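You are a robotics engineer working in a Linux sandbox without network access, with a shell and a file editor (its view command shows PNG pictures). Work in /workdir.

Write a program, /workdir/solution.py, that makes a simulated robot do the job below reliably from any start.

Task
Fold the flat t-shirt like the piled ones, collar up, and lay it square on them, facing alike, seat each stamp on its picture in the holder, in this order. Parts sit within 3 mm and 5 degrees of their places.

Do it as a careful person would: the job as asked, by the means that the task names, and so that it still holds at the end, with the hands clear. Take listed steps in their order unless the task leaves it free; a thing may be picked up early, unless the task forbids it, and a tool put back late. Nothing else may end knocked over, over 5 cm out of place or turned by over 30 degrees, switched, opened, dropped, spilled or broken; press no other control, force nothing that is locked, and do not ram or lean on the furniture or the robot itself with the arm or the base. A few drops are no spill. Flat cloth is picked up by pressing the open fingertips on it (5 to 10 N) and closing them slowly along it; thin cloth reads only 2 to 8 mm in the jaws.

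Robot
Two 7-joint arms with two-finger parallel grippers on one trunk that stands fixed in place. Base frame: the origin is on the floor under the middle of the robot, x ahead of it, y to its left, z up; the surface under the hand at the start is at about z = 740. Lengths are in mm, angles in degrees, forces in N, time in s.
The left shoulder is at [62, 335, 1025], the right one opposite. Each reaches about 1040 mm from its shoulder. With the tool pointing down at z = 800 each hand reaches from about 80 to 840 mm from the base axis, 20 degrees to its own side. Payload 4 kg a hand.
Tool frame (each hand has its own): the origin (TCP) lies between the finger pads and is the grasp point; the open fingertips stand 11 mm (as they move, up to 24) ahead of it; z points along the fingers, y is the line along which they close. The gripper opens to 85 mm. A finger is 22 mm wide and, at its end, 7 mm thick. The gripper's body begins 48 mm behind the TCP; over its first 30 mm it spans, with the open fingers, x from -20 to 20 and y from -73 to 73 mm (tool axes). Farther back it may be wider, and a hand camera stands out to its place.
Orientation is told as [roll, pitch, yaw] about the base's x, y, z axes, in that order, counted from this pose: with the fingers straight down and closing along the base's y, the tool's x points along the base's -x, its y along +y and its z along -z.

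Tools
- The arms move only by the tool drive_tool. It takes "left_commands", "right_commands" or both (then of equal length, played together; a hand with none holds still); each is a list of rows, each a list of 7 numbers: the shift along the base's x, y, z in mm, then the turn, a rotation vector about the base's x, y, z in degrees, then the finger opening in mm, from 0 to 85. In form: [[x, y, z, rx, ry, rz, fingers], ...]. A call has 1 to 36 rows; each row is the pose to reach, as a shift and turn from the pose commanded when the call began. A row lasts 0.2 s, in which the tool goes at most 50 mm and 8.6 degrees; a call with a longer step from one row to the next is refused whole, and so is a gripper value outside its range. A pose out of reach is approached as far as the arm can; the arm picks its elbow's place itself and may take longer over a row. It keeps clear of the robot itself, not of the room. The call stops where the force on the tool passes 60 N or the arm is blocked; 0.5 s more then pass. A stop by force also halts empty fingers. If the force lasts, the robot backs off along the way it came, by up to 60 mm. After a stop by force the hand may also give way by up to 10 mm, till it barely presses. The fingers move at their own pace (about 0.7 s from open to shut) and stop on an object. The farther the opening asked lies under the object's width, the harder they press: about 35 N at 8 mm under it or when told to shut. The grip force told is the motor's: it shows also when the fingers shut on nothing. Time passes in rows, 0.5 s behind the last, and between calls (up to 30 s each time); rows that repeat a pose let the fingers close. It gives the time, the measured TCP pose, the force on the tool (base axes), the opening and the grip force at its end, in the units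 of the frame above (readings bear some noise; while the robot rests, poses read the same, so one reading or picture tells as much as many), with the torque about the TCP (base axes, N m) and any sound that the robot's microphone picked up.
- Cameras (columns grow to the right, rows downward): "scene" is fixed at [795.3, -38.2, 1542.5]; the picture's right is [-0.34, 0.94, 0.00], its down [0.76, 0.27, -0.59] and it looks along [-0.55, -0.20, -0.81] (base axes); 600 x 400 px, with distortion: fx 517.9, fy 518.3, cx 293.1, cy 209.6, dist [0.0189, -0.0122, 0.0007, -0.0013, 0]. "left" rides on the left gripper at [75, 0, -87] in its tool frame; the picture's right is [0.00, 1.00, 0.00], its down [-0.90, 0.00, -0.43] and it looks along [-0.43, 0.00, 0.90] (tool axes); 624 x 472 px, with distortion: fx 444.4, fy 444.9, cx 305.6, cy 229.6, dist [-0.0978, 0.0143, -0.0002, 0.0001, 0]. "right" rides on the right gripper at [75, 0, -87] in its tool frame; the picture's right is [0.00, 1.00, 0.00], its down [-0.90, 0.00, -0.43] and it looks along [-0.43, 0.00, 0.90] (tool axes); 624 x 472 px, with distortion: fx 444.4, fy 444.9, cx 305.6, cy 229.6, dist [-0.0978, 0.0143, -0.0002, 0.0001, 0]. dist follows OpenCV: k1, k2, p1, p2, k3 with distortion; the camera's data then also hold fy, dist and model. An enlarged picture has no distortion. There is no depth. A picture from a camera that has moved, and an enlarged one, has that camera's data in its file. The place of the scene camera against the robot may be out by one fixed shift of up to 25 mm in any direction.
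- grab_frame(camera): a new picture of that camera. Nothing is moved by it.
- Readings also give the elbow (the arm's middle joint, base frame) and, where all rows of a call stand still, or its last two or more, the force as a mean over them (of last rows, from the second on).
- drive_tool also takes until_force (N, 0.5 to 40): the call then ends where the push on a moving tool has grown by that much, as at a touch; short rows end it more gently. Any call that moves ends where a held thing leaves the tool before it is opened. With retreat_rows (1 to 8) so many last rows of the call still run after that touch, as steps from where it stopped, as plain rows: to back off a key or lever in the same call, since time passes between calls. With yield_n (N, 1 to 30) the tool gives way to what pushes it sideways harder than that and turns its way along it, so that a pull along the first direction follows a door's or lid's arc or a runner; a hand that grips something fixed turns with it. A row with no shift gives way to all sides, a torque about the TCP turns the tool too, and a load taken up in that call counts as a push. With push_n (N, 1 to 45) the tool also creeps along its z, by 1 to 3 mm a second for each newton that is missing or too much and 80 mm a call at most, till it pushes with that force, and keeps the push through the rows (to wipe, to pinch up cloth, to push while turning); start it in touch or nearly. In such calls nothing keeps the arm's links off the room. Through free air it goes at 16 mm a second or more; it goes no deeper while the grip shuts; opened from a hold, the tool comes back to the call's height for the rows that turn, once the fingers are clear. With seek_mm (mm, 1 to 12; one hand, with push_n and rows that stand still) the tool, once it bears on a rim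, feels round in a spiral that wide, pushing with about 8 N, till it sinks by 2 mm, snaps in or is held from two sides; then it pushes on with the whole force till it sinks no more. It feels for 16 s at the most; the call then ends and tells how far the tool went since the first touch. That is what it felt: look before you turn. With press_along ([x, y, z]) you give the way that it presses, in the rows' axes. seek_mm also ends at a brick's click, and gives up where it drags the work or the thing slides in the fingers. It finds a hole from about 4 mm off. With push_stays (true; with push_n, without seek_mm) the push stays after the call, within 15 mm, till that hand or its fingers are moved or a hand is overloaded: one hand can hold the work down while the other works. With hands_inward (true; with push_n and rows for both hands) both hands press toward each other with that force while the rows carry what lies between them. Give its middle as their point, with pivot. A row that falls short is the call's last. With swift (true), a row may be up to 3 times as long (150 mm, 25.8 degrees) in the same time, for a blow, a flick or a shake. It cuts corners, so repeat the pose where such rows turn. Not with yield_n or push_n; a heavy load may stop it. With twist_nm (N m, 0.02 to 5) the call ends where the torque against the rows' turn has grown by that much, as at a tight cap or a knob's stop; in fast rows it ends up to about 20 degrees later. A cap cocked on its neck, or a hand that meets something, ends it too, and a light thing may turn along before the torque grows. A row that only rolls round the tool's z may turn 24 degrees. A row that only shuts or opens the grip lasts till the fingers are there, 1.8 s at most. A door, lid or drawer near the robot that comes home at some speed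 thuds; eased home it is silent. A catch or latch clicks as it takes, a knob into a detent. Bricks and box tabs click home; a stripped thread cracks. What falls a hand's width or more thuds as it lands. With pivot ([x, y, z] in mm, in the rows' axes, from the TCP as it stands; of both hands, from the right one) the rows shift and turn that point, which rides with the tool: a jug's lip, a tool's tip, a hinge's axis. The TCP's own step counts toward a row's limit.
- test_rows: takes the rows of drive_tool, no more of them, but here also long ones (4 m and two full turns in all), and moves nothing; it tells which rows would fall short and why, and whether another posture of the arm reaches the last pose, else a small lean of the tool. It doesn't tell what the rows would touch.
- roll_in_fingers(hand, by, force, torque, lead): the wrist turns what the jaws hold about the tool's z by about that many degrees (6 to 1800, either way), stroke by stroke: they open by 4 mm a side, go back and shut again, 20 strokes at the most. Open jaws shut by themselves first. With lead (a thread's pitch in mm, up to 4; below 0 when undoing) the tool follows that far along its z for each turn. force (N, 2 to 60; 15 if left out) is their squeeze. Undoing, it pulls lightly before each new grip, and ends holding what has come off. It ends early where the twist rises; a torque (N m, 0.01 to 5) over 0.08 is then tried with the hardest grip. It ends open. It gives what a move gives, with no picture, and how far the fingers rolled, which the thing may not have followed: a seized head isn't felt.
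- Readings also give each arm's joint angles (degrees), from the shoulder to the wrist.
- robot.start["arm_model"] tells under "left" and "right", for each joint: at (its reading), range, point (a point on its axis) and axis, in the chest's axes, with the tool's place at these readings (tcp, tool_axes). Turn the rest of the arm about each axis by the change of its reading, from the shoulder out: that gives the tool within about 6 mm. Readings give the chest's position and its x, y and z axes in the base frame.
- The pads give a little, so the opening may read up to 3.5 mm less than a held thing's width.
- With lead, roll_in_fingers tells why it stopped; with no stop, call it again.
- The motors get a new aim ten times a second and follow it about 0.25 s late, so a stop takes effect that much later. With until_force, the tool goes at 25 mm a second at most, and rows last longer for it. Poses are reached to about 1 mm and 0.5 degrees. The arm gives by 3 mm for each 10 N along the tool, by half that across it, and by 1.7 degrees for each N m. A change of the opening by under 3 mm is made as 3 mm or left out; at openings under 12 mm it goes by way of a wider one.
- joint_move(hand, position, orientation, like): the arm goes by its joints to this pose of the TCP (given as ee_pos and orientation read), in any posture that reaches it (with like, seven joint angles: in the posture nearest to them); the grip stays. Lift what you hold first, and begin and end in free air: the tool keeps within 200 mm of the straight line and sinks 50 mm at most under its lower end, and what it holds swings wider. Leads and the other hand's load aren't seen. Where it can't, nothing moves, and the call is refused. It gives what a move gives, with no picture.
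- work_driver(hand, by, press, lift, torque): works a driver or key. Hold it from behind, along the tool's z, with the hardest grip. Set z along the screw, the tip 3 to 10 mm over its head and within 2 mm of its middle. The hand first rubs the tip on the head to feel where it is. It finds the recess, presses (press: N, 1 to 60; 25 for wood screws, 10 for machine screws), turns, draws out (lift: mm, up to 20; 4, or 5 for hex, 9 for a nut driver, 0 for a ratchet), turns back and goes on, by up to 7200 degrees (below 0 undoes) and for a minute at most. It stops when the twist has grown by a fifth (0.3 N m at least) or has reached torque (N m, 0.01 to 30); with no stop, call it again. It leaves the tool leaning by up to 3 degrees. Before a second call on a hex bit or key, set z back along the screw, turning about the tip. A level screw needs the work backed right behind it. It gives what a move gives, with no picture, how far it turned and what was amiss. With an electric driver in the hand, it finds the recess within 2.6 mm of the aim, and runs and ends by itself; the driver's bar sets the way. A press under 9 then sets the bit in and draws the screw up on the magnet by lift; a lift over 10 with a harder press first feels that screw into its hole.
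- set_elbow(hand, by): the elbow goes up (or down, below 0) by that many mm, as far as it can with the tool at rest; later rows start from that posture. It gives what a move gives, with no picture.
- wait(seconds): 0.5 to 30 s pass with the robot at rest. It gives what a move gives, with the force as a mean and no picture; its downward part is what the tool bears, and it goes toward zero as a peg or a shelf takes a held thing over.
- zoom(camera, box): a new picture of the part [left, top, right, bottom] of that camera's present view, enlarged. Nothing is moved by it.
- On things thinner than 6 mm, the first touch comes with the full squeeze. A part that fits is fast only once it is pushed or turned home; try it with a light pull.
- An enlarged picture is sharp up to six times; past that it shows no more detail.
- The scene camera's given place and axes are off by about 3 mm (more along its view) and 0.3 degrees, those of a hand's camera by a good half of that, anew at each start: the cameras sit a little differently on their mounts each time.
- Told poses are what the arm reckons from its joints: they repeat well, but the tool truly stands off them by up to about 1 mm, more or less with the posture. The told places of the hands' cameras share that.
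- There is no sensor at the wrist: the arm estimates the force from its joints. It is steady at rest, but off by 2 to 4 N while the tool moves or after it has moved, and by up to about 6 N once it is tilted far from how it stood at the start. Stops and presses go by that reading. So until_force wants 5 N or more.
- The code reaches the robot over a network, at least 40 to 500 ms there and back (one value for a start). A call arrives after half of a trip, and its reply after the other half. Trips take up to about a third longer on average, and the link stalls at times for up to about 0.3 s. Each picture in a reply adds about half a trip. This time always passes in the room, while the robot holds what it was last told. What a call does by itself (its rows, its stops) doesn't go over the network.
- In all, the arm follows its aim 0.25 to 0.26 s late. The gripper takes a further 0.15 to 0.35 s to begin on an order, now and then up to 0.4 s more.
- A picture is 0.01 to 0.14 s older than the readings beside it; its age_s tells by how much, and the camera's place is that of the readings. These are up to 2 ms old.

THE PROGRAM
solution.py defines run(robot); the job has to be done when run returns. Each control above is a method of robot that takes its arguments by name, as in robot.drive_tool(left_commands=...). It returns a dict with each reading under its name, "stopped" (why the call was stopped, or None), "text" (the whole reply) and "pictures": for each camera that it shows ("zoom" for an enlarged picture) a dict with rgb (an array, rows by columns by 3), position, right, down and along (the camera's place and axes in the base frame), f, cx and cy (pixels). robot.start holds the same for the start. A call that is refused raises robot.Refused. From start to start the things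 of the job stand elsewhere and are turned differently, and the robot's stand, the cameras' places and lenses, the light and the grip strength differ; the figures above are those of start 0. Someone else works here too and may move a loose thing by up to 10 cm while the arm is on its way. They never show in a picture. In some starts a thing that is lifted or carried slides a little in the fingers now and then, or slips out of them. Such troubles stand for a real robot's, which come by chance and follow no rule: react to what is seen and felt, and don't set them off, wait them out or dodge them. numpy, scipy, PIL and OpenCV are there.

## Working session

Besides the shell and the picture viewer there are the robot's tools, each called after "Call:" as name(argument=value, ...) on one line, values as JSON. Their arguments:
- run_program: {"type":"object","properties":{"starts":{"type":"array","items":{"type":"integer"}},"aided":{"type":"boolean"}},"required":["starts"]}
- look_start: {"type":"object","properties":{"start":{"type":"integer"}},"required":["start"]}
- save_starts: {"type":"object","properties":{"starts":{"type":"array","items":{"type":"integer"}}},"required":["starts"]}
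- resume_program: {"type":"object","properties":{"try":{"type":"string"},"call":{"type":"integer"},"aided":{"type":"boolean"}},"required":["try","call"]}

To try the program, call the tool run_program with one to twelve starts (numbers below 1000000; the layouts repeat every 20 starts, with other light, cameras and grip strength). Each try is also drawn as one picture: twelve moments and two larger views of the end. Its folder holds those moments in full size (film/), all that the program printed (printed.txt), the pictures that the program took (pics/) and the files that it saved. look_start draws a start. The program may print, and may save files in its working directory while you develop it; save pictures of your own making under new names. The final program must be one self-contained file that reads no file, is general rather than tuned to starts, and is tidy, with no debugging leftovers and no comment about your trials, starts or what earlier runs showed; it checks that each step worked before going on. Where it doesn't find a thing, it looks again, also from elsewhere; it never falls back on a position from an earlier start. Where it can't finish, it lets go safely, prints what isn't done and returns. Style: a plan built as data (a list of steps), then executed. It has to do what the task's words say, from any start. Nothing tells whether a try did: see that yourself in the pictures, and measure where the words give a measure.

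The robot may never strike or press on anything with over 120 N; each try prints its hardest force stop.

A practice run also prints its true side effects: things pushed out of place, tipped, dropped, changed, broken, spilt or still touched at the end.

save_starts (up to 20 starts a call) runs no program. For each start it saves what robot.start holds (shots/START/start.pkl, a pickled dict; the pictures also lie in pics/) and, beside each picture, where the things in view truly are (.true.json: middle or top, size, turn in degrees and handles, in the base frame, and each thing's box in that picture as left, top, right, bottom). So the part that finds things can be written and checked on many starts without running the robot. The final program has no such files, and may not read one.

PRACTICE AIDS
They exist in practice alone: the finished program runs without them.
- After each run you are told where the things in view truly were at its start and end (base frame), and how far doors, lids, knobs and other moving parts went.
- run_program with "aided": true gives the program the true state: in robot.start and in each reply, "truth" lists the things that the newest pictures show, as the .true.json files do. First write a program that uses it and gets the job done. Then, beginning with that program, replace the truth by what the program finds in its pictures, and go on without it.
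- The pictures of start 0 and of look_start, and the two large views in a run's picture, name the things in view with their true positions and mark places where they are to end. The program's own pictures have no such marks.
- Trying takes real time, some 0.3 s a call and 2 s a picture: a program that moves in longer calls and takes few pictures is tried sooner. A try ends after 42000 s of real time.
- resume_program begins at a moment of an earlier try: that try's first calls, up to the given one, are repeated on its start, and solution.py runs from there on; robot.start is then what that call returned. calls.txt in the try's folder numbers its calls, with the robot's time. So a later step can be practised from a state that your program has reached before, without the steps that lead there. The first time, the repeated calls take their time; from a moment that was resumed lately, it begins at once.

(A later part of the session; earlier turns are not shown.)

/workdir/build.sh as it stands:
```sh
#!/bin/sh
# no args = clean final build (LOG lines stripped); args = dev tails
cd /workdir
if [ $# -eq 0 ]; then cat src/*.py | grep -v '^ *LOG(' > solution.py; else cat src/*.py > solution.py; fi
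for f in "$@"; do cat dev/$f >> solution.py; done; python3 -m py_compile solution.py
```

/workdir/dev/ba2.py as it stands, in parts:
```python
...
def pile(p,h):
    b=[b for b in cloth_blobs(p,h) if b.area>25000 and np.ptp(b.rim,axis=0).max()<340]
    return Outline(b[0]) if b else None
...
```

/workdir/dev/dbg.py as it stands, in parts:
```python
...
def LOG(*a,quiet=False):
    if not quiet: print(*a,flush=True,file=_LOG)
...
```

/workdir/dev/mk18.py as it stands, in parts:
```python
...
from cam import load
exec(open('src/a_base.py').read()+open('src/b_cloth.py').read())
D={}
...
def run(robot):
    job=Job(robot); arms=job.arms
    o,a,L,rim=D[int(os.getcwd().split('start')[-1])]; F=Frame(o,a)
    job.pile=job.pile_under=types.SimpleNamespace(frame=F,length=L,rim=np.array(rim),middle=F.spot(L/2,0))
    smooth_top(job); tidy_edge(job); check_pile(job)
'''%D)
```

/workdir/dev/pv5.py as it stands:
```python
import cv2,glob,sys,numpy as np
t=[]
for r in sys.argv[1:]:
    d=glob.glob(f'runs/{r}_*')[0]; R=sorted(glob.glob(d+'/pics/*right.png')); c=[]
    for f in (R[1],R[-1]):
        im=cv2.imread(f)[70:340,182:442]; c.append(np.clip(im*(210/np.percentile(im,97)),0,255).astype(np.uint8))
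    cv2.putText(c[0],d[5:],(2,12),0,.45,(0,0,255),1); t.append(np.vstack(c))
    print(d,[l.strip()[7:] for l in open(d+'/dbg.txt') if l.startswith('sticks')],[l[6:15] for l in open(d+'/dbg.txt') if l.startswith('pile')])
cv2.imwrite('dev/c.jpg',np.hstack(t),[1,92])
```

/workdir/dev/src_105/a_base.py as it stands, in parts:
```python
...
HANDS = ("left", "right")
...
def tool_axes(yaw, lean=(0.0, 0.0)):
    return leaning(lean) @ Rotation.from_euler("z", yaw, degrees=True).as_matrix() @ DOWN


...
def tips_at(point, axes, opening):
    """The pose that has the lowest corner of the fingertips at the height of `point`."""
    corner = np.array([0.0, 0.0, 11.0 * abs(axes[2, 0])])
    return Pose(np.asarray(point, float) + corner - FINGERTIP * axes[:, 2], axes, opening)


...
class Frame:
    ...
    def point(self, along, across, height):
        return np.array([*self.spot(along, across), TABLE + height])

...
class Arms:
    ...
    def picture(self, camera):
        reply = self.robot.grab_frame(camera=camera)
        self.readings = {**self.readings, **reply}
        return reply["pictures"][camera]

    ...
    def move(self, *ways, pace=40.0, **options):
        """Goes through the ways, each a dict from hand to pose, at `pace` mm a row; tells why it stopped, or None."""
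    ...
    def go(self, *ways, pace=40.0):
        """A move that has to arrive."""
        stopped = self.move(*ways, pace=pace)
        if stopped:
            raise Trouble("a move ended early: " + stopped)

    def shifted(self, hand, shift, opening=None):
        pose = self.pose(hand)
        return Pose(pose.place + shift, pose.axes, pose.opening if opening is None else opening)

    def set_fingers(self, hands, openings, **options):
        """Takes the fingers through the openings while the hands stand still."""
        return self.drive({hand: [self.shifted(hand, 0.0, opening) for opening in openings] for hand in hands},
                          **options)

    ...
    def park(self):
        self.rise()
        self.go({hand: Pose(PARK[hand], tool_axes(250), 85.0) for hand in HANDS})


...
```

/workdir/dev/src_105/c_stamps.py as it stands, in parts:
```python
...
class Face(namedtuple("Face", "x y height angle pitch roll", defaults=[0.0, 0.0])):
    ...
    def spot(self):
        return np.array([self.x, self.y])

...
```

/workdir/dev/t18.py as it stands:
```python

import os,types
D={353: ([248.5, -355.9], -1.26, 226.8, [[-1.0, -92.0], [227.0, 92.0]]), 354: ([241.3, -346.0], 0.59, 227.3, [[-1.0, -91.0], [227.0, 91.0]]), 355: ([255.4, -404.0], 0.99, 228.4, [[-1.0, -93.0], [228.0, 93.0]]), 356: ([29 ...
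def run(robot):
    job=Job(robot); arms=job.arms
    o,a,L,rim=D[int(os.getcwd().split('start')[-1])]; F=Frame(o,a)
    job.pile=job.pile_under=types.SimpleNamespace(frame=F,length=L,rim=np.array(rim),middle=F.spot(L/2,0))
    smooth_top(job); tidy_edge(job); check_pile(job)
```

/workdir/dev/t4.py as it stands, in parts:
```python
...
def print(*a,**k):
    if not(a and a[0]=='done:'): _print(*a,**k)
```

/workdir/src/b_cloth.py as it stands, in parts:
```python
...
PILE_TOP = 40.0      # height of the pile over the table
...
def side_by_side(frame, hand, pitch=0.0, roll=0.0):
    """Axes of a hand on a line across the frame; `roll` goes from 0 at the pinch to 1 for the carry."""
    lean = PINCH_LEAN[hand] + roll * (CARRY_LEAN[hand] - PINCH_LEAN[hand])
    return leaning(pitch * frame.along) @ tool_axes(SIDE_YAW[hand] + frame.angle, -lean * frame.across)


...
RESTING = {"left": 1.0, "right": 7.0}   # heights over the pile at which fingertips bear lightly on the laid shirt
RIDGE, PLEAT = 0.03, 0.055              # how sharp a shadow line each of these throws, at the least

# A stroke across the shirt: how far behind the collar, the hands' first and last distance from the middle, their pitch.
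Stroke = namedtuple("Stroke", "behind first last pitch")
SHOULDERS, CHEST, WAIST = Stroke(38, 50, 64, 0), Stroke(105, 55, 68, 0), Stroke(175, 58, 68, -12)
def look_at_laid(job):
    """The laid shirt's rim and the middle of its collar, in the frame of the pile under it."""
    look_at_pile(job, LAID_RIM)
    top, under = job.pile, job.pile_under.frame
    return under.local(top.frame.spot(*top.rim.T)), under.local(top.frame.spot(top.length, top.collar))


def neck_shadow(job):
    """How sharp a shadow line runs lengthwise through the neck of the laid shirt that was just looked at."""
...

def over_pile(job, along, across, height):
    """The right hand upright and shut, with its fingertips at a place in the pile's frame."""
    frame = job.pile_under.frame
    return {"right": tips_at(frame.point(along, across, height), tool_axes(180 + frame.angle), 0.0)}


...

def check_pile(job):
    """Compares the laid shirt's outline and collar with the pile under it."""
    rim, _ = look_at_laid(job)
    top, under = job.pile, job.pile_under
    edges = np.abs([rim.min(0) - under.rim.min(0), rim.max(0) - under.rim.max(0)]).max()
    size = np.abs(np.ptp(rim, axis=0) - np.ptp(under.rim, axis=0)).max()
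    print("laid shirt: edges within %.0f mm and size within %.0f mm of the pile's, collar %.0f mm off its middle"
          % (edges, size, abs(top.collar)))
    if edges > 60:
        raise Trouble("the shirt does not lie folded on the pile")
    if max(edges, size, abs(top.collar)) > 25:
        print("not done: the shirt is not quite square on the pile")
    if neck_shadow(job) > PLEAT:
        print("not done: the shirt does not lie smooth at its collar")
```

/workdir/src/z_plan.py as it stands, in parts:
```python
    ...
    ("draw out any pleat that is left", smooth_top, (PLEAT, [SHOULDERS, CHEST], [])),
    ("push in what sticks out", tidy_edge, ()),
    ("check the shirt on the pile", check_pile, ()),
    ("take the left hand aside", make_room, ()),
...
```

View /workdir/dev/c.jpg

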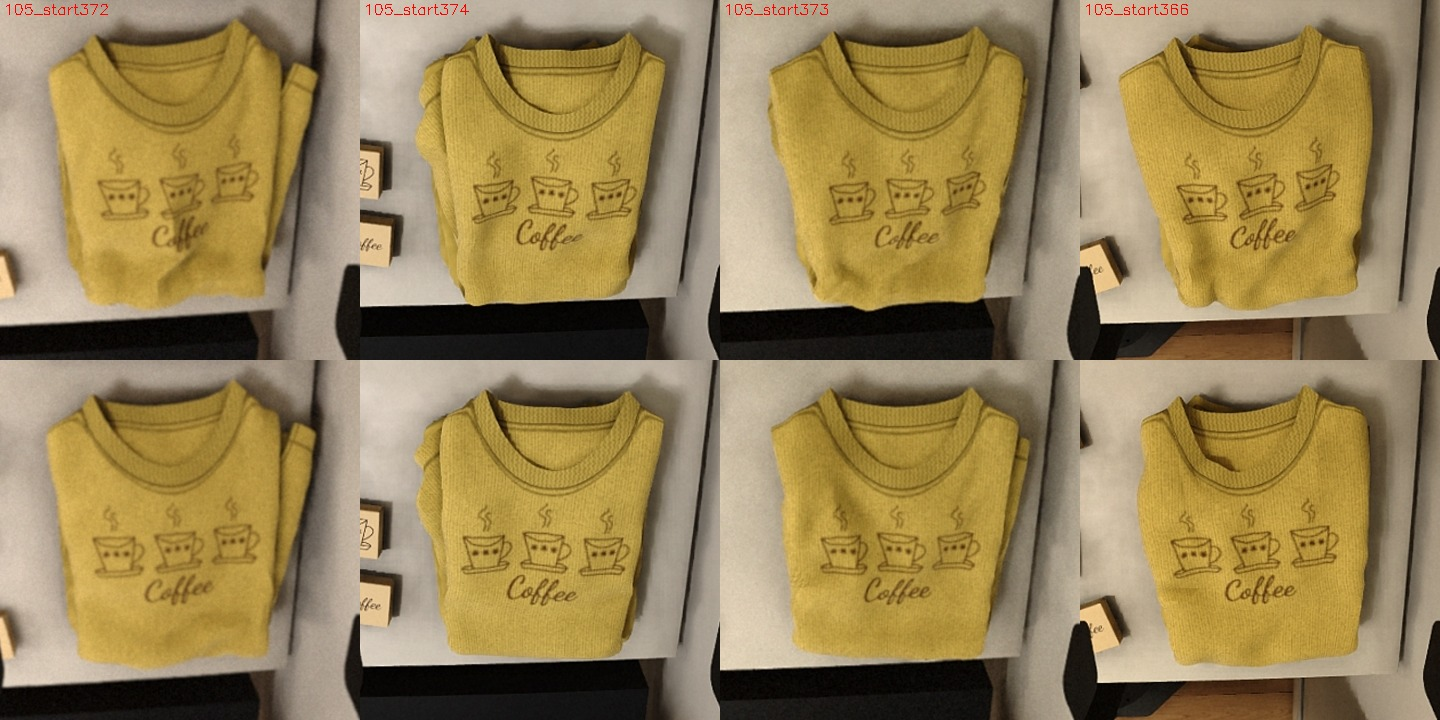

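```bash
cd /workdir && python3 - <<'E'
p='src/b_cloth.py'; s=open(p).read()
old=s[s.index('def over_pile('):s.index('def check_pile(')]
new='''def over_pile(job, side, along, outward, height):
    """The right hand shut, with its fingertips at a place on one side of the pile's middle line."""
    frame = job.pile_under.frame
    axes = tool_axes(180 + frame.angle, side * PUSH_LEAN[side] * frame.across)
    return {"right": tips_at(frame.point(along, side * outward, height), axes, 0.0)}


def tidy_edge(job, side):
    """Pushes a far corner back in, if it has swung out; the fingertips pass just over the pile under it."""
    under = job.pile_under
    for _ in range(2):
        rim, collar = look_at_laid(job)
        along, outward = max(rim[rim[:, 0] > under.length / 2] * [1, side], key=lambda spot: spot[1])
        edge = (side * under.rim[:, 1]).max() + np.clip(side * collar[1], -11, 0)
        LOG("sticks out %.0f at %.0f, collar %.0f" % (outward - edge, along, collar[1]))
        if not 10 < outward - edge < 60:
            return
        over, beside = (over_pile(job, side, along - 8, outward + PUSH_FROM[side], height)
                        for height in (150, PILE_TOP + 5))
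        job.arms.go(over, beside)
        job.arms.move(over_pile(job, side, along - 8, edge - 4, PILE_TOP + 5), pace=6, until_force=8)
        job.arms.go(beside, over, pace=20)


'''
s=s.replace(old,new)
s=s.replace('''
# A stroke across''','''PUSH_FROM = {1: 25.0, -1: -4.0}         # how far beyond a stray corner the push begins, on the room's and the wall's side
PUSH_LEAN = {1: 0.0, -1: 30.0}          # and how far the hand leans over the pile for it

# A stroke across''')
open(p,'w').write(s)
E
sed -i 's/smooth_top(job); tidy_edge(job); check_pile(job)/tidy_edge(job,-1); tidy_edge(job,1); check_pile(job)/' dev/mk18.py; python3 dev/mk18.py 105; grep -n -i "wall\|roll" src/c_stamps.py | head -20; ./build.sh dbg.py t18.py
```

```text
runs/105_start365 ['53', '66']
runs/105_start366 ['55', '68']
runs/105_start367 ['53', '66']
runs/105_start368 ['55', '68']
runs/105_start369 ['55', '68']
runs/105_start370 ['53', '66']
runs/105_start371 ['57', '70']
runs/105_start372 ['55', '68']
runs/105_start373 ['55', '68']
runs/105_start374 ['55', '68']
runs/105_start375 ['57', '70']
runs/105_start376 ['55', '68']
15:class Face(namedtuple("Face", "x y height angle pitch roll", defaults=[0.0, 0.0])):
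32:        return math.hypot(self.pitch, self.roll)
164:            return face.seen_at(stance(tilt), picture)._replace(roll=tilt)
279:WRIST_ROOM = 280.0     # nearer to the shoulder than this, the wrist makes the elbow swing out to the wall
281:NEAR_WALL = 76.0       # this far to the right of the pile's middle, an upright hand comes close to the wall
319:def wall_roll(job, *faces):
320:    """The roll that keeps the hand off the wall at these faces."""
321:    return -12 if min(face.y for face in faces) < job.pile.middle[1] - NEAR_WALL else 0
325:    """The stamp's face, turned by quarters and rolled about the closing line as the arm and the fingers need it."""
337:                + abs(grasp.roll - wished) + left_over / 3 + abs(grasp.angle - angle) / 9)
339:        rolls, wished = range(-24, 25, 6), wall_roll(job, stamp, pocket.label)
341:        rolls, wished = range(-30, 1, 6), TURNED_OVER.roll - 90
342:    return min((Face(*stamp[:3], angle + turn, 0.0, roll) for turn in (0, -90) for roll in rolls), key=cost)
371:        view = before._replace(roll=wall_roll(job, before))
420:    return (pocket.upright and stamp.height == STAMP_TOP and grasp.roll == wall_roll(job, pocket.label)
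430:    corner = 2.5 if grasp.roll else 0.0   # a rolled fingertip reaches lower with its corner
441:    """Lowers the held stamp on a free spot; an upright one turned toward its pocket's way, any other rolled over."""
445:    goal = Face(*tips[:2], 0.0, end, 0.0, grasp.roll) if pocket.upright else TURNED_OVER
453:    faces = [Face(*spot, level, turn, 0.0, roll)
454:             for spot, turn, roll in zip(way, turns, np.linspace(grasp.roll, goal.roll, 4))]
```

Call:
resume_program(try="105_start372", call=68, aided=true)

```text
start 372: the program ran to its end; ended at 206 s after 23 calls; force stops 0; side effects: none; picture: runs/106_start372/film.png
truly, at the start (base frame, mm): stamped yellow t-shirt middle [512.0, 135.0, 742.0], its own corners (two of the hem, then the upper outer ends) [[293.0, 317.0, 742.0], [270.0, -15.0, 742.0], [609.0, -125.0, 743.0], [644.0, 378.0, 743.0]], the middle of its top edge [714.0, 120.0, 742.0], 100% lying open; wooden coffee stamp middle [266.0, -190.0, 749.0], turned -83.0 degrees; wooden cup stamp middle [365.0, -167.0, 749.0], turned -83.0 degrees; wooden steam stamp middle [444.0, -188.0, 749.0], turned -105.0 degrees; folded yellow t-shirt middle [363.0, -362.0, 771.0], turned -90.0 degrees; folded yellow t-shirt middle [373.0, -359.0, 750.0], turned -93.0 degrees; blue stamp holder middle [560.0, -350.0, 747.0], turned -90.0 degrees; brown ink cube middle [670.0, -400.0, 749.0], turned -90.0 degrees
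truly, at the end (base frame, mm): stamped yellow t-shirt middle [355.0, -346.0, 796.0], its own corners (two of the hem, then the upper outer ends) [[447.0, -326.0, 796.0], [467.0, -435.0, 784.0], [383.0, -278.0, 793.0], [401.0, -361.0, 787.0]], the middle of its top edge [470.0, -325.0, 789.0], 26% lying open; wooden coffee stamp middle [266.0, -190.0, 749.0], turned -83.0 degrees; wooden cup stamp middle [365.0, -167.0, 749.0], turned -83.0 degrees; wooden steam stamp middle [493.0, -152.0, 749.0], turned -103.0 degrees; folded yellow t-shirt middle [354.0, -342.0, 771.0], turned -83.0 degrees; folded yellow t-shirt middle [366.0, -333.0, 750.0], turned -86.0 degrees; blue stamp holder middle [560.0, -350.0, 747.0], turned -90.0 degrees
laid shirt: edges within 24 mm and size within 30 mm of the pile's, collar 11 mm off its middle
not done: the shirt is not quite square on the pile
not done: the shirt does not lie smooth at its collar
```

Call:
resume_program(try="105_start374", call=68, aided=true)

```text
start 374: the program ran to its end; ended at 173 s after 15 calls; force stops 0; side effects: none; picture: runs/107_start374/film.png
truly, at the start (base frame, mm): stamped yellow t-shirt middle [481.0, 70.0, 742.0], its own corners (two of the hem, then the upper outer ends) [[250.0, 237.0, 742.0], [250.0, -96.0, 742.0], [596.0, -182.0, 743.0], [596.0, 322.0, 743.0]], the middle of its top edge [684.0, 70.0, 742.0], 100% lying open; wooden coffee stamp middle [285.0, -183.0, 749.0], turned -100.0 degrees; wooden cup stamp middle [355.0, -182.0, 749.0], turned -99.0 degrees; wooden steam stamp middle [433.0, -148.0, 749.0], turned -110.0 degrees; folded yellow t-shirt middle [349.0, -344.0, 771.0], turned -90.0 degrees; blue stamp holder middle [560.0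, -350.0, 747.0], turned -90.0 degrees; folded yellow t-shirt middle [359.0, -341.0, 750.0], turned -92.0 degrees; brown ink cube middle [670.0, -400.0, 749.0], turned -90.0 degrees
truly, at the end (base frame, mm): stamped yellow t-shirt middle [351.0, -342.0, 796.0], its own corners (two of the hem, then the upper outer ends) [[450.0, -276.0, 784.0], [447.0, -350.0, 797.0], [390.0, -305.0, 798.0], [381.0, -381.0, 791.0]], the middle of its top edge [464.0, -356.0, 786.0], 24% lying open; wooden coffee stamp middle [285.0, -183.0, 749.0], turned -100.0 degrees; wooden cup stamp middle [355.0, -182.0, 749.0], turned -99.0 degrees; wooden steam stamp middle [433.0, -148.0, 749.0], turned -110.0 degrees; folded yellow t-shirt middle [349.0, -344.0, 771.0], turned -90.0 degrees; folded yellow t-shirt middle [359.0, -341.0, 750.0], turned -92.0 degrees; blue stamp holder middle [560.0, -350.0, 747.0], turned -90.0 degrees; brown ink cube middle [670.0, -400.0, 749.0], turned -90.0 degrees
laid shirt: edges within 8 mm and size within 4 mm of the pile's, collar 12 mm off its middle
```

Call:
resume_program(try="105_start376", call=68, aided=true)

```text
start 376: the program ran to its end; ended at 183 s after 12 calls; force stops 0; side effects: none; picture: runs/108_start376/film.png
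truly, at the start (base frame, mm): stamped yellow t-shirt middle [518.0, 141.0, 742.0], its own corners (two of the hem, then the upper outer ends) [[289.0, 312.0, 742.0], [284.0, -21.0, 742.0], [628.0, -113.0, 743.0], [637.0, 391.0, 743.0]], the middle of its top edge [721.0, 138.0, 742.0], 100% lying open; wooden coffee stamp middle [311.0, -168.0, 749.0], turned -76.0 degrees; wooden cup stamp middle [397.0, -143.0, 749.0], turned -69.0 degrees; wooden steam stamp middle [515.0, -126.0, 749.0], turned -93.0 degrees; folded yellow t-shirt middle [396.0, -346.0, 771.0], turned -88.0 degrees; folded yellow t-shirt middle [406.0, -342.0, 750.0], turned -91.0 degrees; blue stamp holder middle [610.0, -350.0, 747.0], turned -90.0 degrees; brown ink cube middle [720.0, -400.0, 749.0], turned -90.0 degrees
truly, at the end (base frame, mm): stamped yellow t-shirt middle [391.0, -341.0, 794.0], its own corners (two of the hem, then the upper outer ends) [[501.0, -296.0, 789.0], [492.0, -357.0, 794.0], [448.0, -296.0, 795.0], [426.0, -367.0, 791.0]], the middle of its top edge [501.0, -338.0, 786.0], 26% lying open; wooden coffee stamp middle [311.0, -168.0, 749.0], turned -76.0 degrees; wooden cup stamp middle [397.0, -143.0, 749.0], turned -69.0 degrees; wooden steam stamp middle [515.0, -126.0, 749.0], turned -93.0 degrees; folded yellow t-shirt middle [391.0, -339.0, 771.0], turned -85.0 degrees; folded yellow t-shirt middle [403.0, -331.0, 750.0], turned -87.0 degrees; blue stamp holder middle [610.0, -350.0, 747.0], turned -90.0 degrees
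laid shirt: edges within 7 mm and size within 8 mm of the pile's, collar 1 mm off its middle
```

```bash
cd /workdir && sed -i 's/for f in (R\[1\],R\[-1\])/for f in (R[1],R[-1])/' dev/pv5.py && python3 dev/pv5.py 106 107 108; grep -v find_ runs/106*/dbg.txt runs/107*/dbg.txt -h | cut -c1-110
```

```text
runs/106_start372 ['out 26 at 198, collar 5', 'out 10 at 150, collar 28', 'out 32 at 181, collar 43', 'out 24 at 170, collar 32', 'pleat 0.055'] ['241 x 207', '241 x 203', '244 x 205', '242 x 197', '242 x 198']
runs/107_start374 ['out 1 at 211, collar -12', 'out 16 at 153, collar -12', 'out 12 at 184, collar -12', 'pleat 0.018'] ['231 x 190', '231 x 190', '231 x 186', '230 x 181']
runs/108_start376 ['out 11 at 192, collar -11', 'out 4 at 190, collar 3', 'out 8 at 196, collar 3', 'pleat 0.009'] ['229 x 191', '232 x 193', '232 x 193', '232 x 193']
pile: 241 x 207 mm at 379, -370, turned -4.1 degrees
sticks out 26 at 198, collar 5
  #tidy_edg t169 w842 r 445 -471 785 F -0 -1 -0 op 0.0 E 310 -176 1326 j7 -4 
  #tidy_edg t171 w857 r 445 -445 786 F 0 -3 -0 op 0.0 E 298 -157 1326 j7 -7 
  #tidy_edg t173 w868 r 445 -472 889 F -0 -2 -2 op 0.0 E 232 -201 1386 j7 -0 
pile: 241 x 203 mm at 372, -357, turned 2.1 degrees
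sticks out 10 at 150, collar 28
  #tidy_edg t178 w875 r 396 -451 785 F 0 -3 0 op 0.0 E 284 -167 1342 j7 -12 
  #tidy_edg t179 w886 r 397 -439 786 F 1 -2 0 op 0.0 E 277 -157 1341 j7 -14 
  #tidy_edg t181 w901 r 397 -451 890 F 0 -1 -2 op 0.0 E 193 -205 1404 j7 -9 
pile: 244 x 205 mm at 369, -348, turned 4.5 degrees
sticks out 32 at 181, collar 43
  #tidy_edg t186 w904 r 427 -214 784 F 1 -1 -1 op 0.0 E 247 -185 1373 j7 11 
  #tidy_edg t189 w924 r 427 -274 785 F -1 -0 -1 op 0.0 E 259 -223 1380 j7 20 
  #tidy_edg t192 w932 r 427 -214 891 F 0 -0 -2 op 0.0 E 176 -217 1413 j7 0 
pile: 242 x 197 mm at 371, -349, turned 3.4 degrees
sticks out 24 at 170, collar 32
  #tidy_edg t198 w936 r 416 -222 786 F 1 -1 -0 op 0.0 E 240 -189 1378 j7 12 
  #tidy_edg t201 w949 r 415 -274 785 F 1 -0 -1 op 0.0 E 252 -221 1383 j7 20 
  #tidy_edg t203 w959 r 416 -222 890 F -0 -0 -2 op 0.0 E 169 -225 1418 j7 1 
pile: 242 x 198 mm at 371, -349, turned 3.4 degrees
sticks pleat 0.055
pile: 231 x 190 mm at 362, -340, turned 0.5 degrees
sticks out 1 at 211, collar -12
pile: 231 x 190 mm at 362, -340, turned 0.5 degrees
sticks out 16 at 153, collar -12
  #tidy_edg t156 w992 r 383 -222 785 F -1 1 1 op 0.0 E 220 -180 1384 j7 16 
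  #tidy_edg t158 w1012 r 383 -265 786 F -2 2 -1 op 0.0 E 232 -208 1389 j7 24 
  #tidy_edg t161 w1023 r 383 -220 889 F -1 -1 0 op 0.0 E 141 -223 1424 j7 2 
pile: 231 x 186 mm at 361, -341, turned -0.3 degrees
sticks out 12 at 184, collar -12
  #tidy_edg t166 w1027 r 413 -226 785 F -0 -0 -0 op 0.0 E 236 -173 1373 j7 18 
  #tidy_edg t168 w1043 r 414 -265 785 F -1 1 -0 op 0.0 E 248 -200 1378 j7 24 
  #tidy_edg t171 w1054 r 414 -224 891 F -0 -0 -1 op 0.0 E 164 -212 1415 j7 6 
pile: 230 x 181 mm at 361, -342, turned -0.9 degrees
sticks pleat 0.018
```

View /workdir/dev/c.jpg

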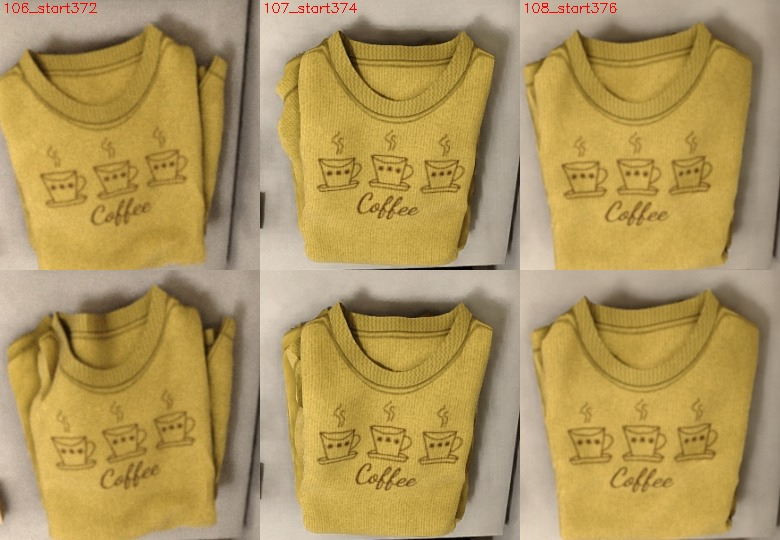

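```bash
cd /workdir && cat > dev/x2.py <<'E'

_tidy=tidy_edge
def tidy_edge(job, side):
    if side==1: return _tidy(job,side)
    arms, under = job.arms, job.pile_under
    rim, collar = look_at_laid(job)
    along, outward = max(rim[rim[:, 0] > under.length / 2] * [1, side], key=lambda spot: spot[1])
    edge = (side * under.rim[:, 1]).max() + np.clip(side * collar[1], -11, 0)
    LOG("sticks out %.0f at %.0f, collar %.0f" % (outward - edge, along, collar[1]))
    if not 10 < outward - edge < 60:
        return
    hold=lambda h:{"left": tips_at(under.frame.point(along-30, 50, h), side_by_side(under.frame,"left"), 0.0)}
    PUSH_LEAN[-1]=20
    over, beside = (over_pile(job, side, along - 8, outward + PUSH_FROM[side], height) for height in (110, PILE_TOP + 5))
    arms.go({**over,**hold(110)})
    arms.go({**beside,**hold(PILE_TOP+1)},pace=10)
    arms.move(over_pile(job, side, along - 8, edge - 4, PILE_TOP + 5), pace=6, until_force=8)
    arms.picture('right')
    arms.go({"right":arms.shifted("right",[0,-6,26])}, pace=10)
    arms.go(hold(PILE_TOP+25), pace=10)
    arms.set_fingers(HANDS,[24])
    arms.park()
E
./build.sh dbg.py x2.py t18.py
```

```text
(no output)
```

Call:
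resume_program(try="106_start372", call=68, aided=true)

```text
start 372: the program ran to its end; ended at 190 s after 16 calls; force stops 0; side effects: none; picture: runs/109_start372/film.png
truly, at the start (base frame, mm): stamped yellow t-shirt middle [512.0, 135.0, 742.0], its own corners (two of the hem, then the upper outer ends) [[293.0, 317.0, 742.0], [270.0, -15.0, 742.0], [609.0, -125.0, 743.0], [644.0, 378.0, 743.0]], the middle of its top edge [714.0, 120.0, 742.0], 100% lying open; wooden coffee stamp middle [266.0, -190.0, 749.0], turned -83.0 degrees; wooden cup stamp middle [365.0, -167.0, 749.0], turned -83.0 degrees; wooden steam stamp middle [444.0, -188.0, 749.0], turned -105.0 degrees; folded yellow t-shirt middle [363.0, -362.0, 771.0], turned -90.0 degrees; folded yellow t-shirt middle [373.0, -359.0, 750.0], turned -93.0 degrees; blue stamp holder middle [560.0, -350.0, 747.0], turned -90.0 degrees; brown ink cube middle [670.0, -400.0, 749.0], turned -90.0 degrees
truly, at the end (base frame, mm): stamped yellow t-shirt middle [363.0, -363.0, 795.0], its own corners (two of the hem, then the upper outer ends) [[458.0, -351.0, 787.0], [466.0, -444.0, 789.0], [396.0, -294.0, 790.0], [406.0, -387.0, 787.0]], the middle of its top edge [480.0, -357.0, 780.0], 27% lying open; wooden coffee stamp middle [266.0, -190.0, 749.0], turned -83.0 degrees; wooden cup stamp middle [365.0, -167.0, 749.0], turned -83.0 degrees; wooden steam stamp middle [444.0, -188.0, 749.0], turned -105.0 degrees; folded yellow t-shirt middle [363.0, -362.0, 771.0], turned -90.0 degrees; folded yellow t-shirt middle [373.0, -359.0, 750.0], turned -93.0 degrees; blue stamp holder middle [560.0, -350.0, 747.0], turned -90.0 degrees
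laid shirt: edges within 15 mm and size within 17 mm of the pile's, collar 18 mm off its middle
```

Call:
resume_program(try="108_start376", call=68, aided=true)

```text
start 376: the program ran to its end; ended at 194 s after 16 calls; force stops 0; side effects: none; picture: runs/110_start376/film.png
truly, at the start (base frame, mm): stamped yellow t-shirt middle [518.0, 141.0, 742.0], its own corners (two of the hem, then the upper outer ends) [[289.0, 312.0, 742.0], [284.0, -21.0, 742.0], [628.0, -113.0, 743.0], [637.0, 391.0, 743.0]], the middle of its top edge [721.0, 138.0, 742.0], 100% lying open; wooden coffee stamp middle [311.0, -168.0, 749.0], turned -76.0 degrees; wooden cup stamp middle [397.0, -143.0, 749.0], turned -69.0 degrees; wooden steam stamp middle [515.0, -126.0, 749.0], turned -93.0 degrees; folded yellow t-shirt middle [396.0, -346.0, 771.0], turned -88.0 degrees; folded yellow t-shirt middle [406.0, -342.0, 750.0], turned -91.0 degrees; blue stamp holder middle [610.0, -350.0, 747.0], turned -90.0 degrees; brown ink cube middle [720.0, -400.0, 749.0], turned -90.0 degrees
truly, at the end (base frame, mm): stamped yellow t-shirt middle [396.0, -347.0, 794.0], its own corners (two of the hem, then the upper outer ends) [[508.0, -308.0, 790.0], [496.0, -367.0, 794.0], [455.0, -305.0, 795.0], [429.0, -376.0, 791.0]], the middle of its top edge [505.0, -348.0, 785.0], 26% lying open; wooden coffee stamp middle [311.0, -168.0, 749.0], turned -76.0 degrees; wooden cup stamp middle [397.0, -143.0, 749.0], turned -69.0 degrees; wooden steam stamp middle [515.0, -126.0, 749.0], turned -93.0 degrees; folded yellow t-shirt middle [396.0, -346.0, 771.0], turned -88.0 degrees; folded yellow t-shirt middle [406.0, -342.0, 750.0], turned -91.0 degrees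; blue stamp holder middle [610.0, -350.0, 747.0], turned -90.0 degrees
laid shirt: edges within 12 mm and size within 10 mm of the pile's, collar 3 mm off its middle
```

```bash
cd /workdir && ls runs/109*/pics/*right.png | xargs -n1 basename | tr '\n' ' '; python3 dev/pv5.py 109 110; grep -v find_ runs/109*/dbg.txt -h | cut -c1-150
```

```text
094_right.png 099_right.png 107_right.png 109_right.png 110_right.png runs/109_start372 ['out 25 at 196, collar 4', 'out 1 at 198, collar 6', 'pleat 0.008'] ['241 x 206', '240 x 200', '240 x 200']
runs/110_start376 ['out 11 at 192, collar -11', 'out 4 at 187, collar -9', 'pleat 0.009'] ['229 x 191', '230 x 192', '230 x 192']
pile: 241 x 206 mm at 379, -370, turned -4.1 degrees
sticks out 25 at 196, collar 4
  #tidy_edg t171 w5 l 422 -312 856 F -1 -0 -2 op 0.0 E 259 75 1294 j7 -126 | r 443 -471 850 F -0 -1 -1 op 0.0 E 256 -234 1385 j7 14 
  #tidy_edg t173 w14 l 422 -312 792 F -2 -0 5 op 0.0 E 278 62 1266 j7 -121 | r 443 -472 785 F 0 -1 0 op 0.0 E 307 -230 1351 j7 16 
  #tidy_edg t175 w37 r 444 -447 787 F -0 -5 2 op 0.0 E 298 -211 1351 j7 13 
  #tidy_edg t176 w60 r 443 -452 812 F -0 -2 -1 op 0.0 E 281 -218 1365 j7 13 
  #tidy_edg t178 w75 l 420 -311 803 F -0 -1 -3 op 0.0 E 270 63 1273 j7 -123 
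  #tidy_edg t180 w88 l 420 -312 804 F 0 -1 -3 op 23.9 E 270 63 1272 j7 -123 | r 443 -453 811 F -0 -2 -1 op 23.9 E 281 -217 1365 j7 13 
  #rise t182 w95 l 420 -312 920 F 0 -1 -2 op 23.9 E 239 85 1316 j7 -130 | r 443 -452 921 F 0 -1 -1 op 23.9 E 203 -234 1409 j7 11 
  #park t185 w97 l 480 201 1056 F -1 -2 -2 op 84.8 E 179 280 1425 j7 -83 | r 450 -259 1036 F 1 -1 -1 op 85.3 E 143 -284 1435 j7 67 
pile: 240 x 200 mm at 379, -368, turned -2.3 degrees
sticks out 1 at 198, collar 6
pile: 240 x 200 mm at 379, -368, turned -2.4 degrees
sticks pleat 0.008
```

View /workdir/dev/c.jpg

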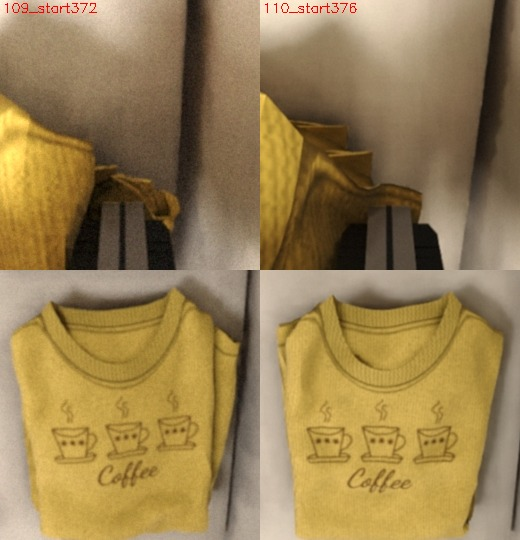

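```bash
cd /workdir && python3 - <<'E'
s=open('dev/x2.py').read()
s=s.replace("over_pile(job, side, along - 8, outward + PUSH_FROM[side], height) for height in (110, PILE_TOP + 5)","over_pile(job, side, along - 80, outward + PUSH_FROM[side], height) for height in (110, PILE_TOP + 4)")
s=s.replace("arms.move(over_pile(job, side, along - 8, edge - 4, PILE_TOP + 5), pace=6, until_force=8)","arms.move(over_pile(job, side, along - 60, edge, PILE_TOP + 4),over_pile(job, side, along - 8, edge-2, PILE_TOP + 4), pace=6, until_force=8)")
open('dev/x3.py','w').write(s)
E
./build.sh dbg.py x3.py t18.py
```

```text
(no output)
```

Call:
resume_program(try="109_start372", call=68, aided=true)

```text
start 372: the program ran to its end; ended at 202 s after 21 calls; force stops 0; side effects: none; picture: runs/111_start372/film.png
truly, at the start (base frame, mm): stamped yellow t-shirt middle [512.0, 135.0, 742.0], its own corners (two of the hem, then the upper outer ends) [[293.0, 317.0, 742.0], [270.0, -15.0, 742.0], [609.0, -125.0, 743.0], [644.0, 378.0, 743.0]], the middle of its top edge [714.0, 120.0, 742.0], 100% lying open; wooden coffee stamp middle [266.0, -190.0, 749.0], turned -83.0 degrees; wooden cup stamp middle [365.0, -167.0, 749.0], turned -83.0 degrees; wooden steam stamp middle [444.0, -188.0, 749.0], turned -105.0 degrees; folded yellow t-shirt middle [363.0, -362.0, 771.0], turned -90.0 degrees; folded yellow t-shirt middle [373.0, -359.0, 750.0], turned -93.0 degrees; blue stamp holder middle [560.0, -350.0, 747.0], turned -90.0 degrees; brown ink cube middle [670.0, -400.0, 749.0], turned -90.0 degrees
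truly, at the end (base frame, mm): stamped yellow t-shirt middle [385.0, -369.0, 796.0], its own corners (two of the hem, then the upper outer ends) [[467.0, -341.0, 792.0], [503.0, -408.0, 755.0], [395.0, -295.0, 791.0], [429.0, -377.0, 794.0]], the middle of its top edge [487.0, -330.0, 783.0], 25% lying open; wooden coffee stamp middle [266.0, -190.0, 749.0], turned -83.0 degrees; wooden cup stamp middle [365.0, -167.0, 749.0], turned -83.0 degrees; wooden steam stamp middle [505.0, -197.0, 749.0], turned -107.0 degrees; folded yellow t-shirt middle [364.0, -363.0, 771.0], turned -89.0 degrees; folded yellow t-shirt middle [374.0, -359.0, 750.0], turned -92.0 degrees; blue stamp holder middle [560.0, -350.0, 747.0], turned -90.0 degrees
laid shirt: edges within 30 mm and size within 23 mm of the pile's, collar 29 mm off its middle
not done: the shirt is not quite square on the pile
not done: the shirt does not lie smooth at its collar
```

Call:
resume_program(try="110_start376", call=68, aided=true)

```text
start 376: the program ran to its end; ended at 196 s after 16 calls; force stops 0; side effects: none; picture: runs/112_start376/film.png
truly, at the start (base frame, mm): stamped yellow t-shirt middle [518.0, 141.0, 742.0], its own corners (two of the hem, then the upper outer ends) [[289.0, 312.0, 742.0], [284.0, -21.0, 742.0], [628.0, -113.0, 743.0], [637.0, 391.0, 743.0]], the middle of its top edge [721.0, 138.0, 742.0], 100% lying open; wooden coffee stamp middle [311.0, -168.0, 749.0], turned -76.0 degrees; wooden cup stamp middle [397.0, -143.0, 749.0], turned -69.0 degrees; wooden steam stamp middle [515.0, -126.0, 749.0], turned -93.0 degrees; folded yellow t-shirt middle [396.0, -346.0, 771.0], turned -88.0 degrees; folded yellow t-shirt middle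 [406.0, -342.0, 750.0], turned -91.0 degrees; blue stamp holder middle [610.0, -350.0, 747.0], turned -90.0 degrees; brown ink cube middle [720.0, -400.0, 749.0], turned -90.0 degrees
truly, at the end (base frame, mm): stamped yellow t-shirt middle [399.0, -346.0, 794.0], its own corners (two of the hem, then the upper outer ends) [[508.0, -308.0, 791.0], [497.0, -360.0, 793.0], [455.0, -304.0, 795.0], [432.0, -374.0, 792.0]], the middle of its top edge [504.0, -346.0, 783.0], 25% lying open; wooden coffee stamp middle [311.0, -168.0, 749.0], turned -76.0 degrees; wooden cup stamp middle [397.0, -143.0, 749.0], turned -69.0 degrees; wooden steam stamp middle [515.0, -126.0, 749.0], turned -93.0 degrees; folded yellow t-shirt middle [396.0, -347.0, 771.0], turned -88.0 degrees; folded yellow t-shirt middle [406.0, -342.0, 750.0], turned -91.0 degrees; blue stamp holder middle [610.0, -350.0, 747.0], turned -90.0 degrees
laid shirt: edges within 10 mm and size within 3 mm of the pile's, collar 1 mm off its middle
```

```bash
cd /workdir && cp dev/src_105/b_cloth.py src/b_cloth.py && python3 - <<'E'
p='src/b_cloth.py'; s=open(p).read()
old=s[s.index('def over_pile('):s.index('def check_pile(')]
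new='''def far_corner(job, side):
    """The laid shirt's outermost far corner on a side, the pile's edge there and the collar's way off the middle."""
    under, (rim, collar) = job.pile_under, look_at_laid(job)
    along, across = max(rim[rim[:, 0] > under.length / 2], key=lambda spot: side * spot[1])
    LOG("sticks out %.0f at %.0f, collar %.0f" % (side * across - (side * under.rim[:, 1]).max(), along, collar[1]))
    return along, across, side * (side * under.rim[:, 1]).max(), collar[1]


def over_pile(job, along, across, height, lean=0.0):
    """The right hand shut, with its fingertips at a place in the pile's frame."""
    frame = job.pile_under.frame
    axes = tool_axes(180 + frame.angle, lean * frame.across)
    return {"right": tips_at(frame.point(along, across, height), axes, 0.0)}


def draw_in_right(job):
    """Drags a stray corner in from above, since the wall leaves no room beside it; the left hand holds the pile."""
    arms, frame = job.arms, job.pile_under.frame

    def at(along, across, rise):
        hold = frame.point(along - 30, 50, PILE_TOP + RESTING["left"] + rise)
        return {"left": tips_at(hold, side_by_side(frame, "left"), 0.0),
                **over_pile(job, along - 8, across, PILE_TOP + 5 + rise, lean=-20)}
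    for _ in range(2):
        along, across, edge, _ = far_corner(job, -1)
        if not 13 < edge - across < 40:
            return
        arms.go(at(along, across + 4, 65))
        arms.go(at(along, across + 4, 0), pace=10)
        arms.move({"right": at(along, edge + 8, 0)["right"]}, pace=6, until_force=8)
        arms.go(at(along, edge + 2, 25), pace=10)
        arms.set_fingers(HANDS, [24])
        arms.park()


def push_in_left(job):
    """Pushes a stray corner in from the side; the fingertips pass just over the pile under it."""
    for _ in range(2):
        along, across, edge, collar = far_corner(job, 1)
        edge += np.clip(collar, -10, 0)
        if not 10 < across - edge < 60:
            return
        over, beside = (over_pile(job, along - 8, across + 25, height) for height in (150, PILE_TOP + 5))
        job.arms.go(over, beside)
        job.arms.move(over_pile(job, along - 8, edge - 4, PILE_TOP + 5), pace=6, until_force=8)
        job.arms.go(beside, over, pace=20)


'''
s=s.replace(old,new)
open(p,'w').write(s)
p='src/z_plan.py'; s=open(p).read()
s=s.replace('''    ("push in what sticks out", tidy_edge, ()),
''','''    ("draw in what sticks out on the right", draw_in_right, ()),
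    ("push in what sticks out on the left", push_in_left, ()),
''')
open(p,'w').write(s)
E
sed -i 's/tidy_edge(job,-1); tidy_edge(job,1)/draw_in_right(job); push_in_left(job)/' dev/mk18.py dev/t18.py; ./build.sh dbg.py t18.py; awk 'length>120' src/*.py
```

```text
(no output)
```

Call:
resume_program(try="111_start372", call=68, aided=true)

```text
start 372: the program ran to its end; ended at 208 s after 23 calls; force stops 0; side effects: none; picture: runs/113_start372/film.png
truly, at the start (base frame, mm): stamped yellow t-shirt middle [512.0, 135.0, 742.0], its own corners (two of the hem, then the upper outer ends) [[293.0, 317.0, 742.0], [270.0, -15.0, 742.0], [609.0, -125.0, 743.0], [644.0, 378.0, 743.0]], the middle of its top edge [714.0, 120.0, 742.0], 100% lying open; wooden coffee stamp middle [266.0, -190.0, 749.0], turned -83.0 degrees; wooden cup stamp middle [365.0, -167.0, 749.0], turned -83.0 degrees; wooden steam stamp middle [444.0, -188.0, 749.0], turned -105.0 degrees; folded yellow t-shirt middle [363.0, -362.0, 771.0], turned -90.0 degrees; folded yellow t-shirt middle [373.0, -359.0, 750.0], turned -93.0 degrees; blue stamp holder middle [560.0, -350.0, 747.0], turned -90.0 degrees; brown ink cube middle [670.0, -400.0, 749.0], turned -90.0 degrees
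truly, at the end (base frame, mm): stamped yellow t-shirt middle [364.0, -363.0, 795.0], its own corners (two of the hem, then the upper outer ends) [[457.0, -350.0, 787.0], [465.0, -439.0, 793.0], [395.0, -293.0, 790.0], [407.0, -386.0, 788.0]], the middle of its top edge [480.0, -356.0, 780.0], 27% lying open; wooden coffee stamp middle [266.0, -190.0, 749.0], turned -83.0 degrees; wooden cup stamp middle [365.0, -167.0, 749.0], turned -83.0 degrees; wooden steam stamp middle [444.0, -188.0, 749.0], turned -105.0 degrees; folded yellow t-shirt middle [363.0, -362.0, 771.0], turned -90.0 degrees; folded yellow t-shirt middle [373.0, -359.0, 750.0], turned -93.0 degrees; blue stamp holder middle [560.0, -350.0, 747.0], turned -90.0 degrees
laid shirt: edges within 16 mm and size within 17 mm of the pile's, collar 17 mm off its middle
```

Call:
resume_program(try="107_start374", call=68, aided=true)

```text
start 374: the program ran to its end; ended at 174 s after 15 calls; force stops 0; side effects: none; picture: runs/114_start374/film.png
truly, at the start (base frame, mm): stamped yellow t-shirt middle [481.0, 70.0, 742.0], its own corners (two of the hem, then the upper outer ends) [[250.0, 237.0, 742.0], [250.0, -96.0, 742.0], [596.0, -182.0, 743.0], [596.0, 322.0, 743.0]], the middle of its top edge [684.0, 70.0, 742.0], 100% lying open; wooden coffee stamp middle [285.0, -183.0, 749.0], turned -100.0 degrees; wooden cup stamp middle [355.0, -182.0, 749.0], turned -99.0 degrees; wooden steam stamp middle [433.0, -148.0, 749.0], turned -110.0 degrees; folded yellow t-shirt middle [349.0, -344.0, 771.0], turned -90.0 degrees; blue stamp holder middle [560.0, -350.0, 747.0], turned -90.0 degrees; folded yellow t-shirt middle [359.0, -341.0, 750.0], turned -92.0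 degrees; brown ink cube middle [670.0, -400.0, 749.0], turned -90.0 degrees
truly, at the end (base frame, mm): stamped yellow t-shirt middle [351.0, -342.0, 796.0], its own corners (two of the hem, then the upper outer ends) [[451.0, -282.0, 783.0], [447.0, -350.0, 797.0], [390.0, -305.0, 798.0], [381.0, -381.0, 791.0]], the middle of its top edge [464.0, -356.0, 786.0], 24% lying open; wooden coffee stamp middle [285.0, -183.0, 749.0], turned -100.0 degrees; wooden cup stamp middle [355.0, -182.0, 749.0], turned -99.0 degrees; wooden steam stamp middle [433.0, -148.0, 749.0], turned -110.0 degrees; folded yellow t-shirt middle [349.0, -344.0, 771.0], turned -90.0 degrees; folded yellow t-shirt middle [359.0, -341.0, 750.0], turned -92.0 degrees; blue stamp holder middle [560.0, -350.0, 747.0], turned -90.0 degrees; brown ink cube middle [670.0, -400.0, 749.0], turned -90.0 degrees
laid shirt: edges within 8 mm and size within 4 mm of the pile's, collar 12 mm off its middle
```

```bash
cd /workdir && python3 dev/pv5.py 113 114; grep -v find_ runs/113*/dbg.txt -h | cut -c1-150 | head -20
```

```text
runs/113_start372 ['out 20 at 196, collar 4', 'out 14 at 192, collar 7', 'out 2 at 193, collar 9', 'pleat 0.005'] ['241 x 206', '241 x 200', '240 x 197', '240 x 197']
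runs/114_start374 ['out 1 at 211, collar -12', 'out 5 at 153, collar -12', 'out 0 at 184, collar -12', 'pleat 0.014'] ['231 x 190', '231 x 190', '230 x 186', '231 x 181']
pile: 241 x 206 mm at 379, -370, turned -4.1 degrees
sticks out 20 at 196, collar 4
  #draw_in_ t170 w4 l 420 -313 851 F -0 -0 -2 op 0.0 E 260 74 1292 j7 -126 | r 443 -471 850 F -0 -2 -0 op 0.0 E 256 -234 1385 j7 14 
  #draw_in_ t172 w13 l 423 -313 792 F -2 0 5 op 0.0 E 277 62 1266 j7 -122 | r 443 -472 785 F 0 -2 2 op 0.0 E 306 -233 1352 j7 15 
  #draw_in_ t174 w39 r 443 -448 787 F 1 -5 5 op 0.0 E 298 -211 1351 j7 13 
  #draw_in_ t176 w52 l 419 -312 806 F -1 -1 -4 op 0.0 E 271 64 1273 j7 -123 | r 443 -452 809 F 1 -3 -1 op 0.0 E 283 -219 1364 j7 14 
  #draw_in_ t177 w60 l 420 -311 806 F -1 -3 -3 op 23.9 E 271 65 1274 j7 -123 | r 443 -452 809 F 1 -3 -1 op 23.9 E 283 -218 1364 j7 14 
  #rise t179 w65 l 420 -311 920 F -0 0 -3 op 23.9 E 241 86 1316 j7 -130 | r 442 -453 920 F -0 -0 -1 op 23.9 E 204 -238 1409 j7 11 
  #park t183 w67 l 481 200 1056 F -2 -3 -1 op 84.8 E 180 280 1425 j7 -84 | r 450 -260 1036 F -0 -1 -2 op 85.3 E 143 -284 1435 j7 67 
pile: 241 x 200 mm at 379, -368, turned -2.4 degrees
sticks out 14 at 192, collar 7
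  #draw_in_ t190 w72 l 416 -311 852 F -1 -3 -4 op 0.0 E 255 75 1296 j7 -125 | r 438 -464 850 F -1 -1 -2 op 0.0 E 250 -240 1390 j7 10 
  #draw_in_ t193 w80 l 417 -313 792 F -1 0 5 op 0.0 E 275 61 1267 j7 -121 | r 438 -465 785 F -0 -0 0 op 0.0 E 301 -237 1357 j7 11 
  #draw_in_ t194 w96 r 439 -448 787 F -0 -4 3 op 0.0 E 295 -224 1357 j7 9 
  #draw_in_ t196 w113 l 415 -311 805 F 1 -2 -2 op 0.0 E 266 62 1275 j7 -123 | r 438 -452 808 F -0 -0 -1 op 0.0 E 279 -225 1368 j7 10 
  #draw_in_ t197 w119 l 415 -311 805 F 1 -2 -2 op 23.9 E 266 62 1275 j7 -123 | r 438 -452 808 F 0 -0 -1 op 23.9 E 279 -225 1368 j7 10 
  #rise t199 w124 l 416 -311 920 F 1 -0 -2 op 23.9 E 235 85 1318 j7 -130 | r 438 -452 921 F -1 -2 -0 op 23.9 E 197 -247 1414 j7 7 
  #park t203 w127 l 480 199 1056 F -1 0 0 op 85.3 E 180 278 1425 j7 -84 | r 449 -261 1035 F -2 -1 -1 op 85.3 E 144 -285 1435 j7 66 
pile: 240 x 197 mm at 379, -367, turned -1.4 degrees
sticks out 2 at 193, collar 9
```

View /workdir/dev/c.jpg

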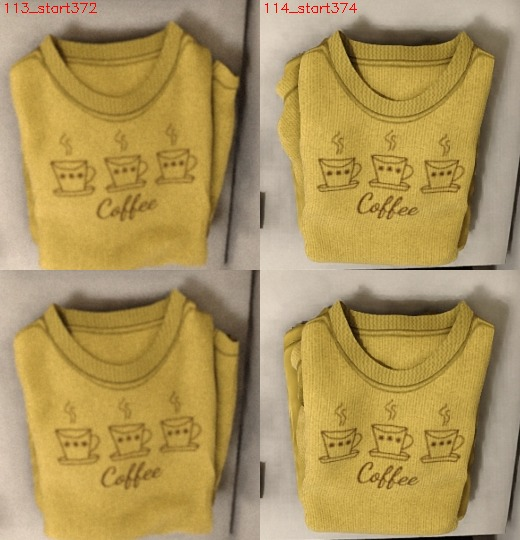

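```bash
cd /workdir && python3 - <<'E'
p='src/b_cloth.py'; s=open(p).read()
s=s.replace('''    edges = np.abs([rim.min(0) - under.rim.min(0), rim.max(0) - under.rim.max(0)]).max()
    size = np.abs(np.ptp(rim, axis=0) - np.ptp(under.rim, axis=0)).max()
''','''    beyond = np.array([under.rim.min(0) - rim.min(0), rim.max(0) - under.rim.max(0)])
    edges, size = np.abs(beyond).max(), np.abs(beyond.sum(0)).max()
''')
s=s.replace('''    if neck_shadow(job) > PLEAT:
        print("not done: the shirt does not lie smooth''','''    if beyond[:, 1].max() > 15:
        print("not done: a corner of the shirt sticks out")
    if neck_shadow(job) > PLEAT:
        print("not done: the shirt does not lie smooth''')
open(p,'w').write(s)
E
./build.sh && awk 'length>120' solution.py | wc -l; grep -c LOG solution.py; grep -n tidy_edge solution.py; sed -n '/^def check_pile/,/^# ---/p' solution.py; cp solution.py dev/clean_115.txt; rm -rf dev/src_115; cp -r src dev/src_115
```

```text
0
0
def check_pile(job):
    """Compares the laid shirt's outline and collar with the pile under it."""
    rim, _ = look_at_laid(job)
    top, under = job.pile, job.pile_under
    beyond = np.array([under.rim.min(0) - rim.min(0), rim.max(0) - under.rim.max(0)])
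    edges, size = np.abs(beyond).max(), np.abs(beyond.sum(0)).max()
    print("laid shirt: edges within %.0f mm and size within %.0f mm of the pile's, collar %.0f mm off its middle"
          % (edges, size, abs(top.collar)))
    if edges > 60:
        raise Trouble("the shirt does not lie folded on the pile")
    if max(edges, size, abs(top.collar)) > 25:
        print("not done: the shirt is not quite square on the pile")
    if beyond[:, 1].max() > 15:
        print("not done: a corner of the shirt sticks out")
    if neck_shadow(job) > PLEAT:
        print("not done: the shirt does not lie smooth at its collar")


# ---------------------------------------------------------------- seeing stamps
```

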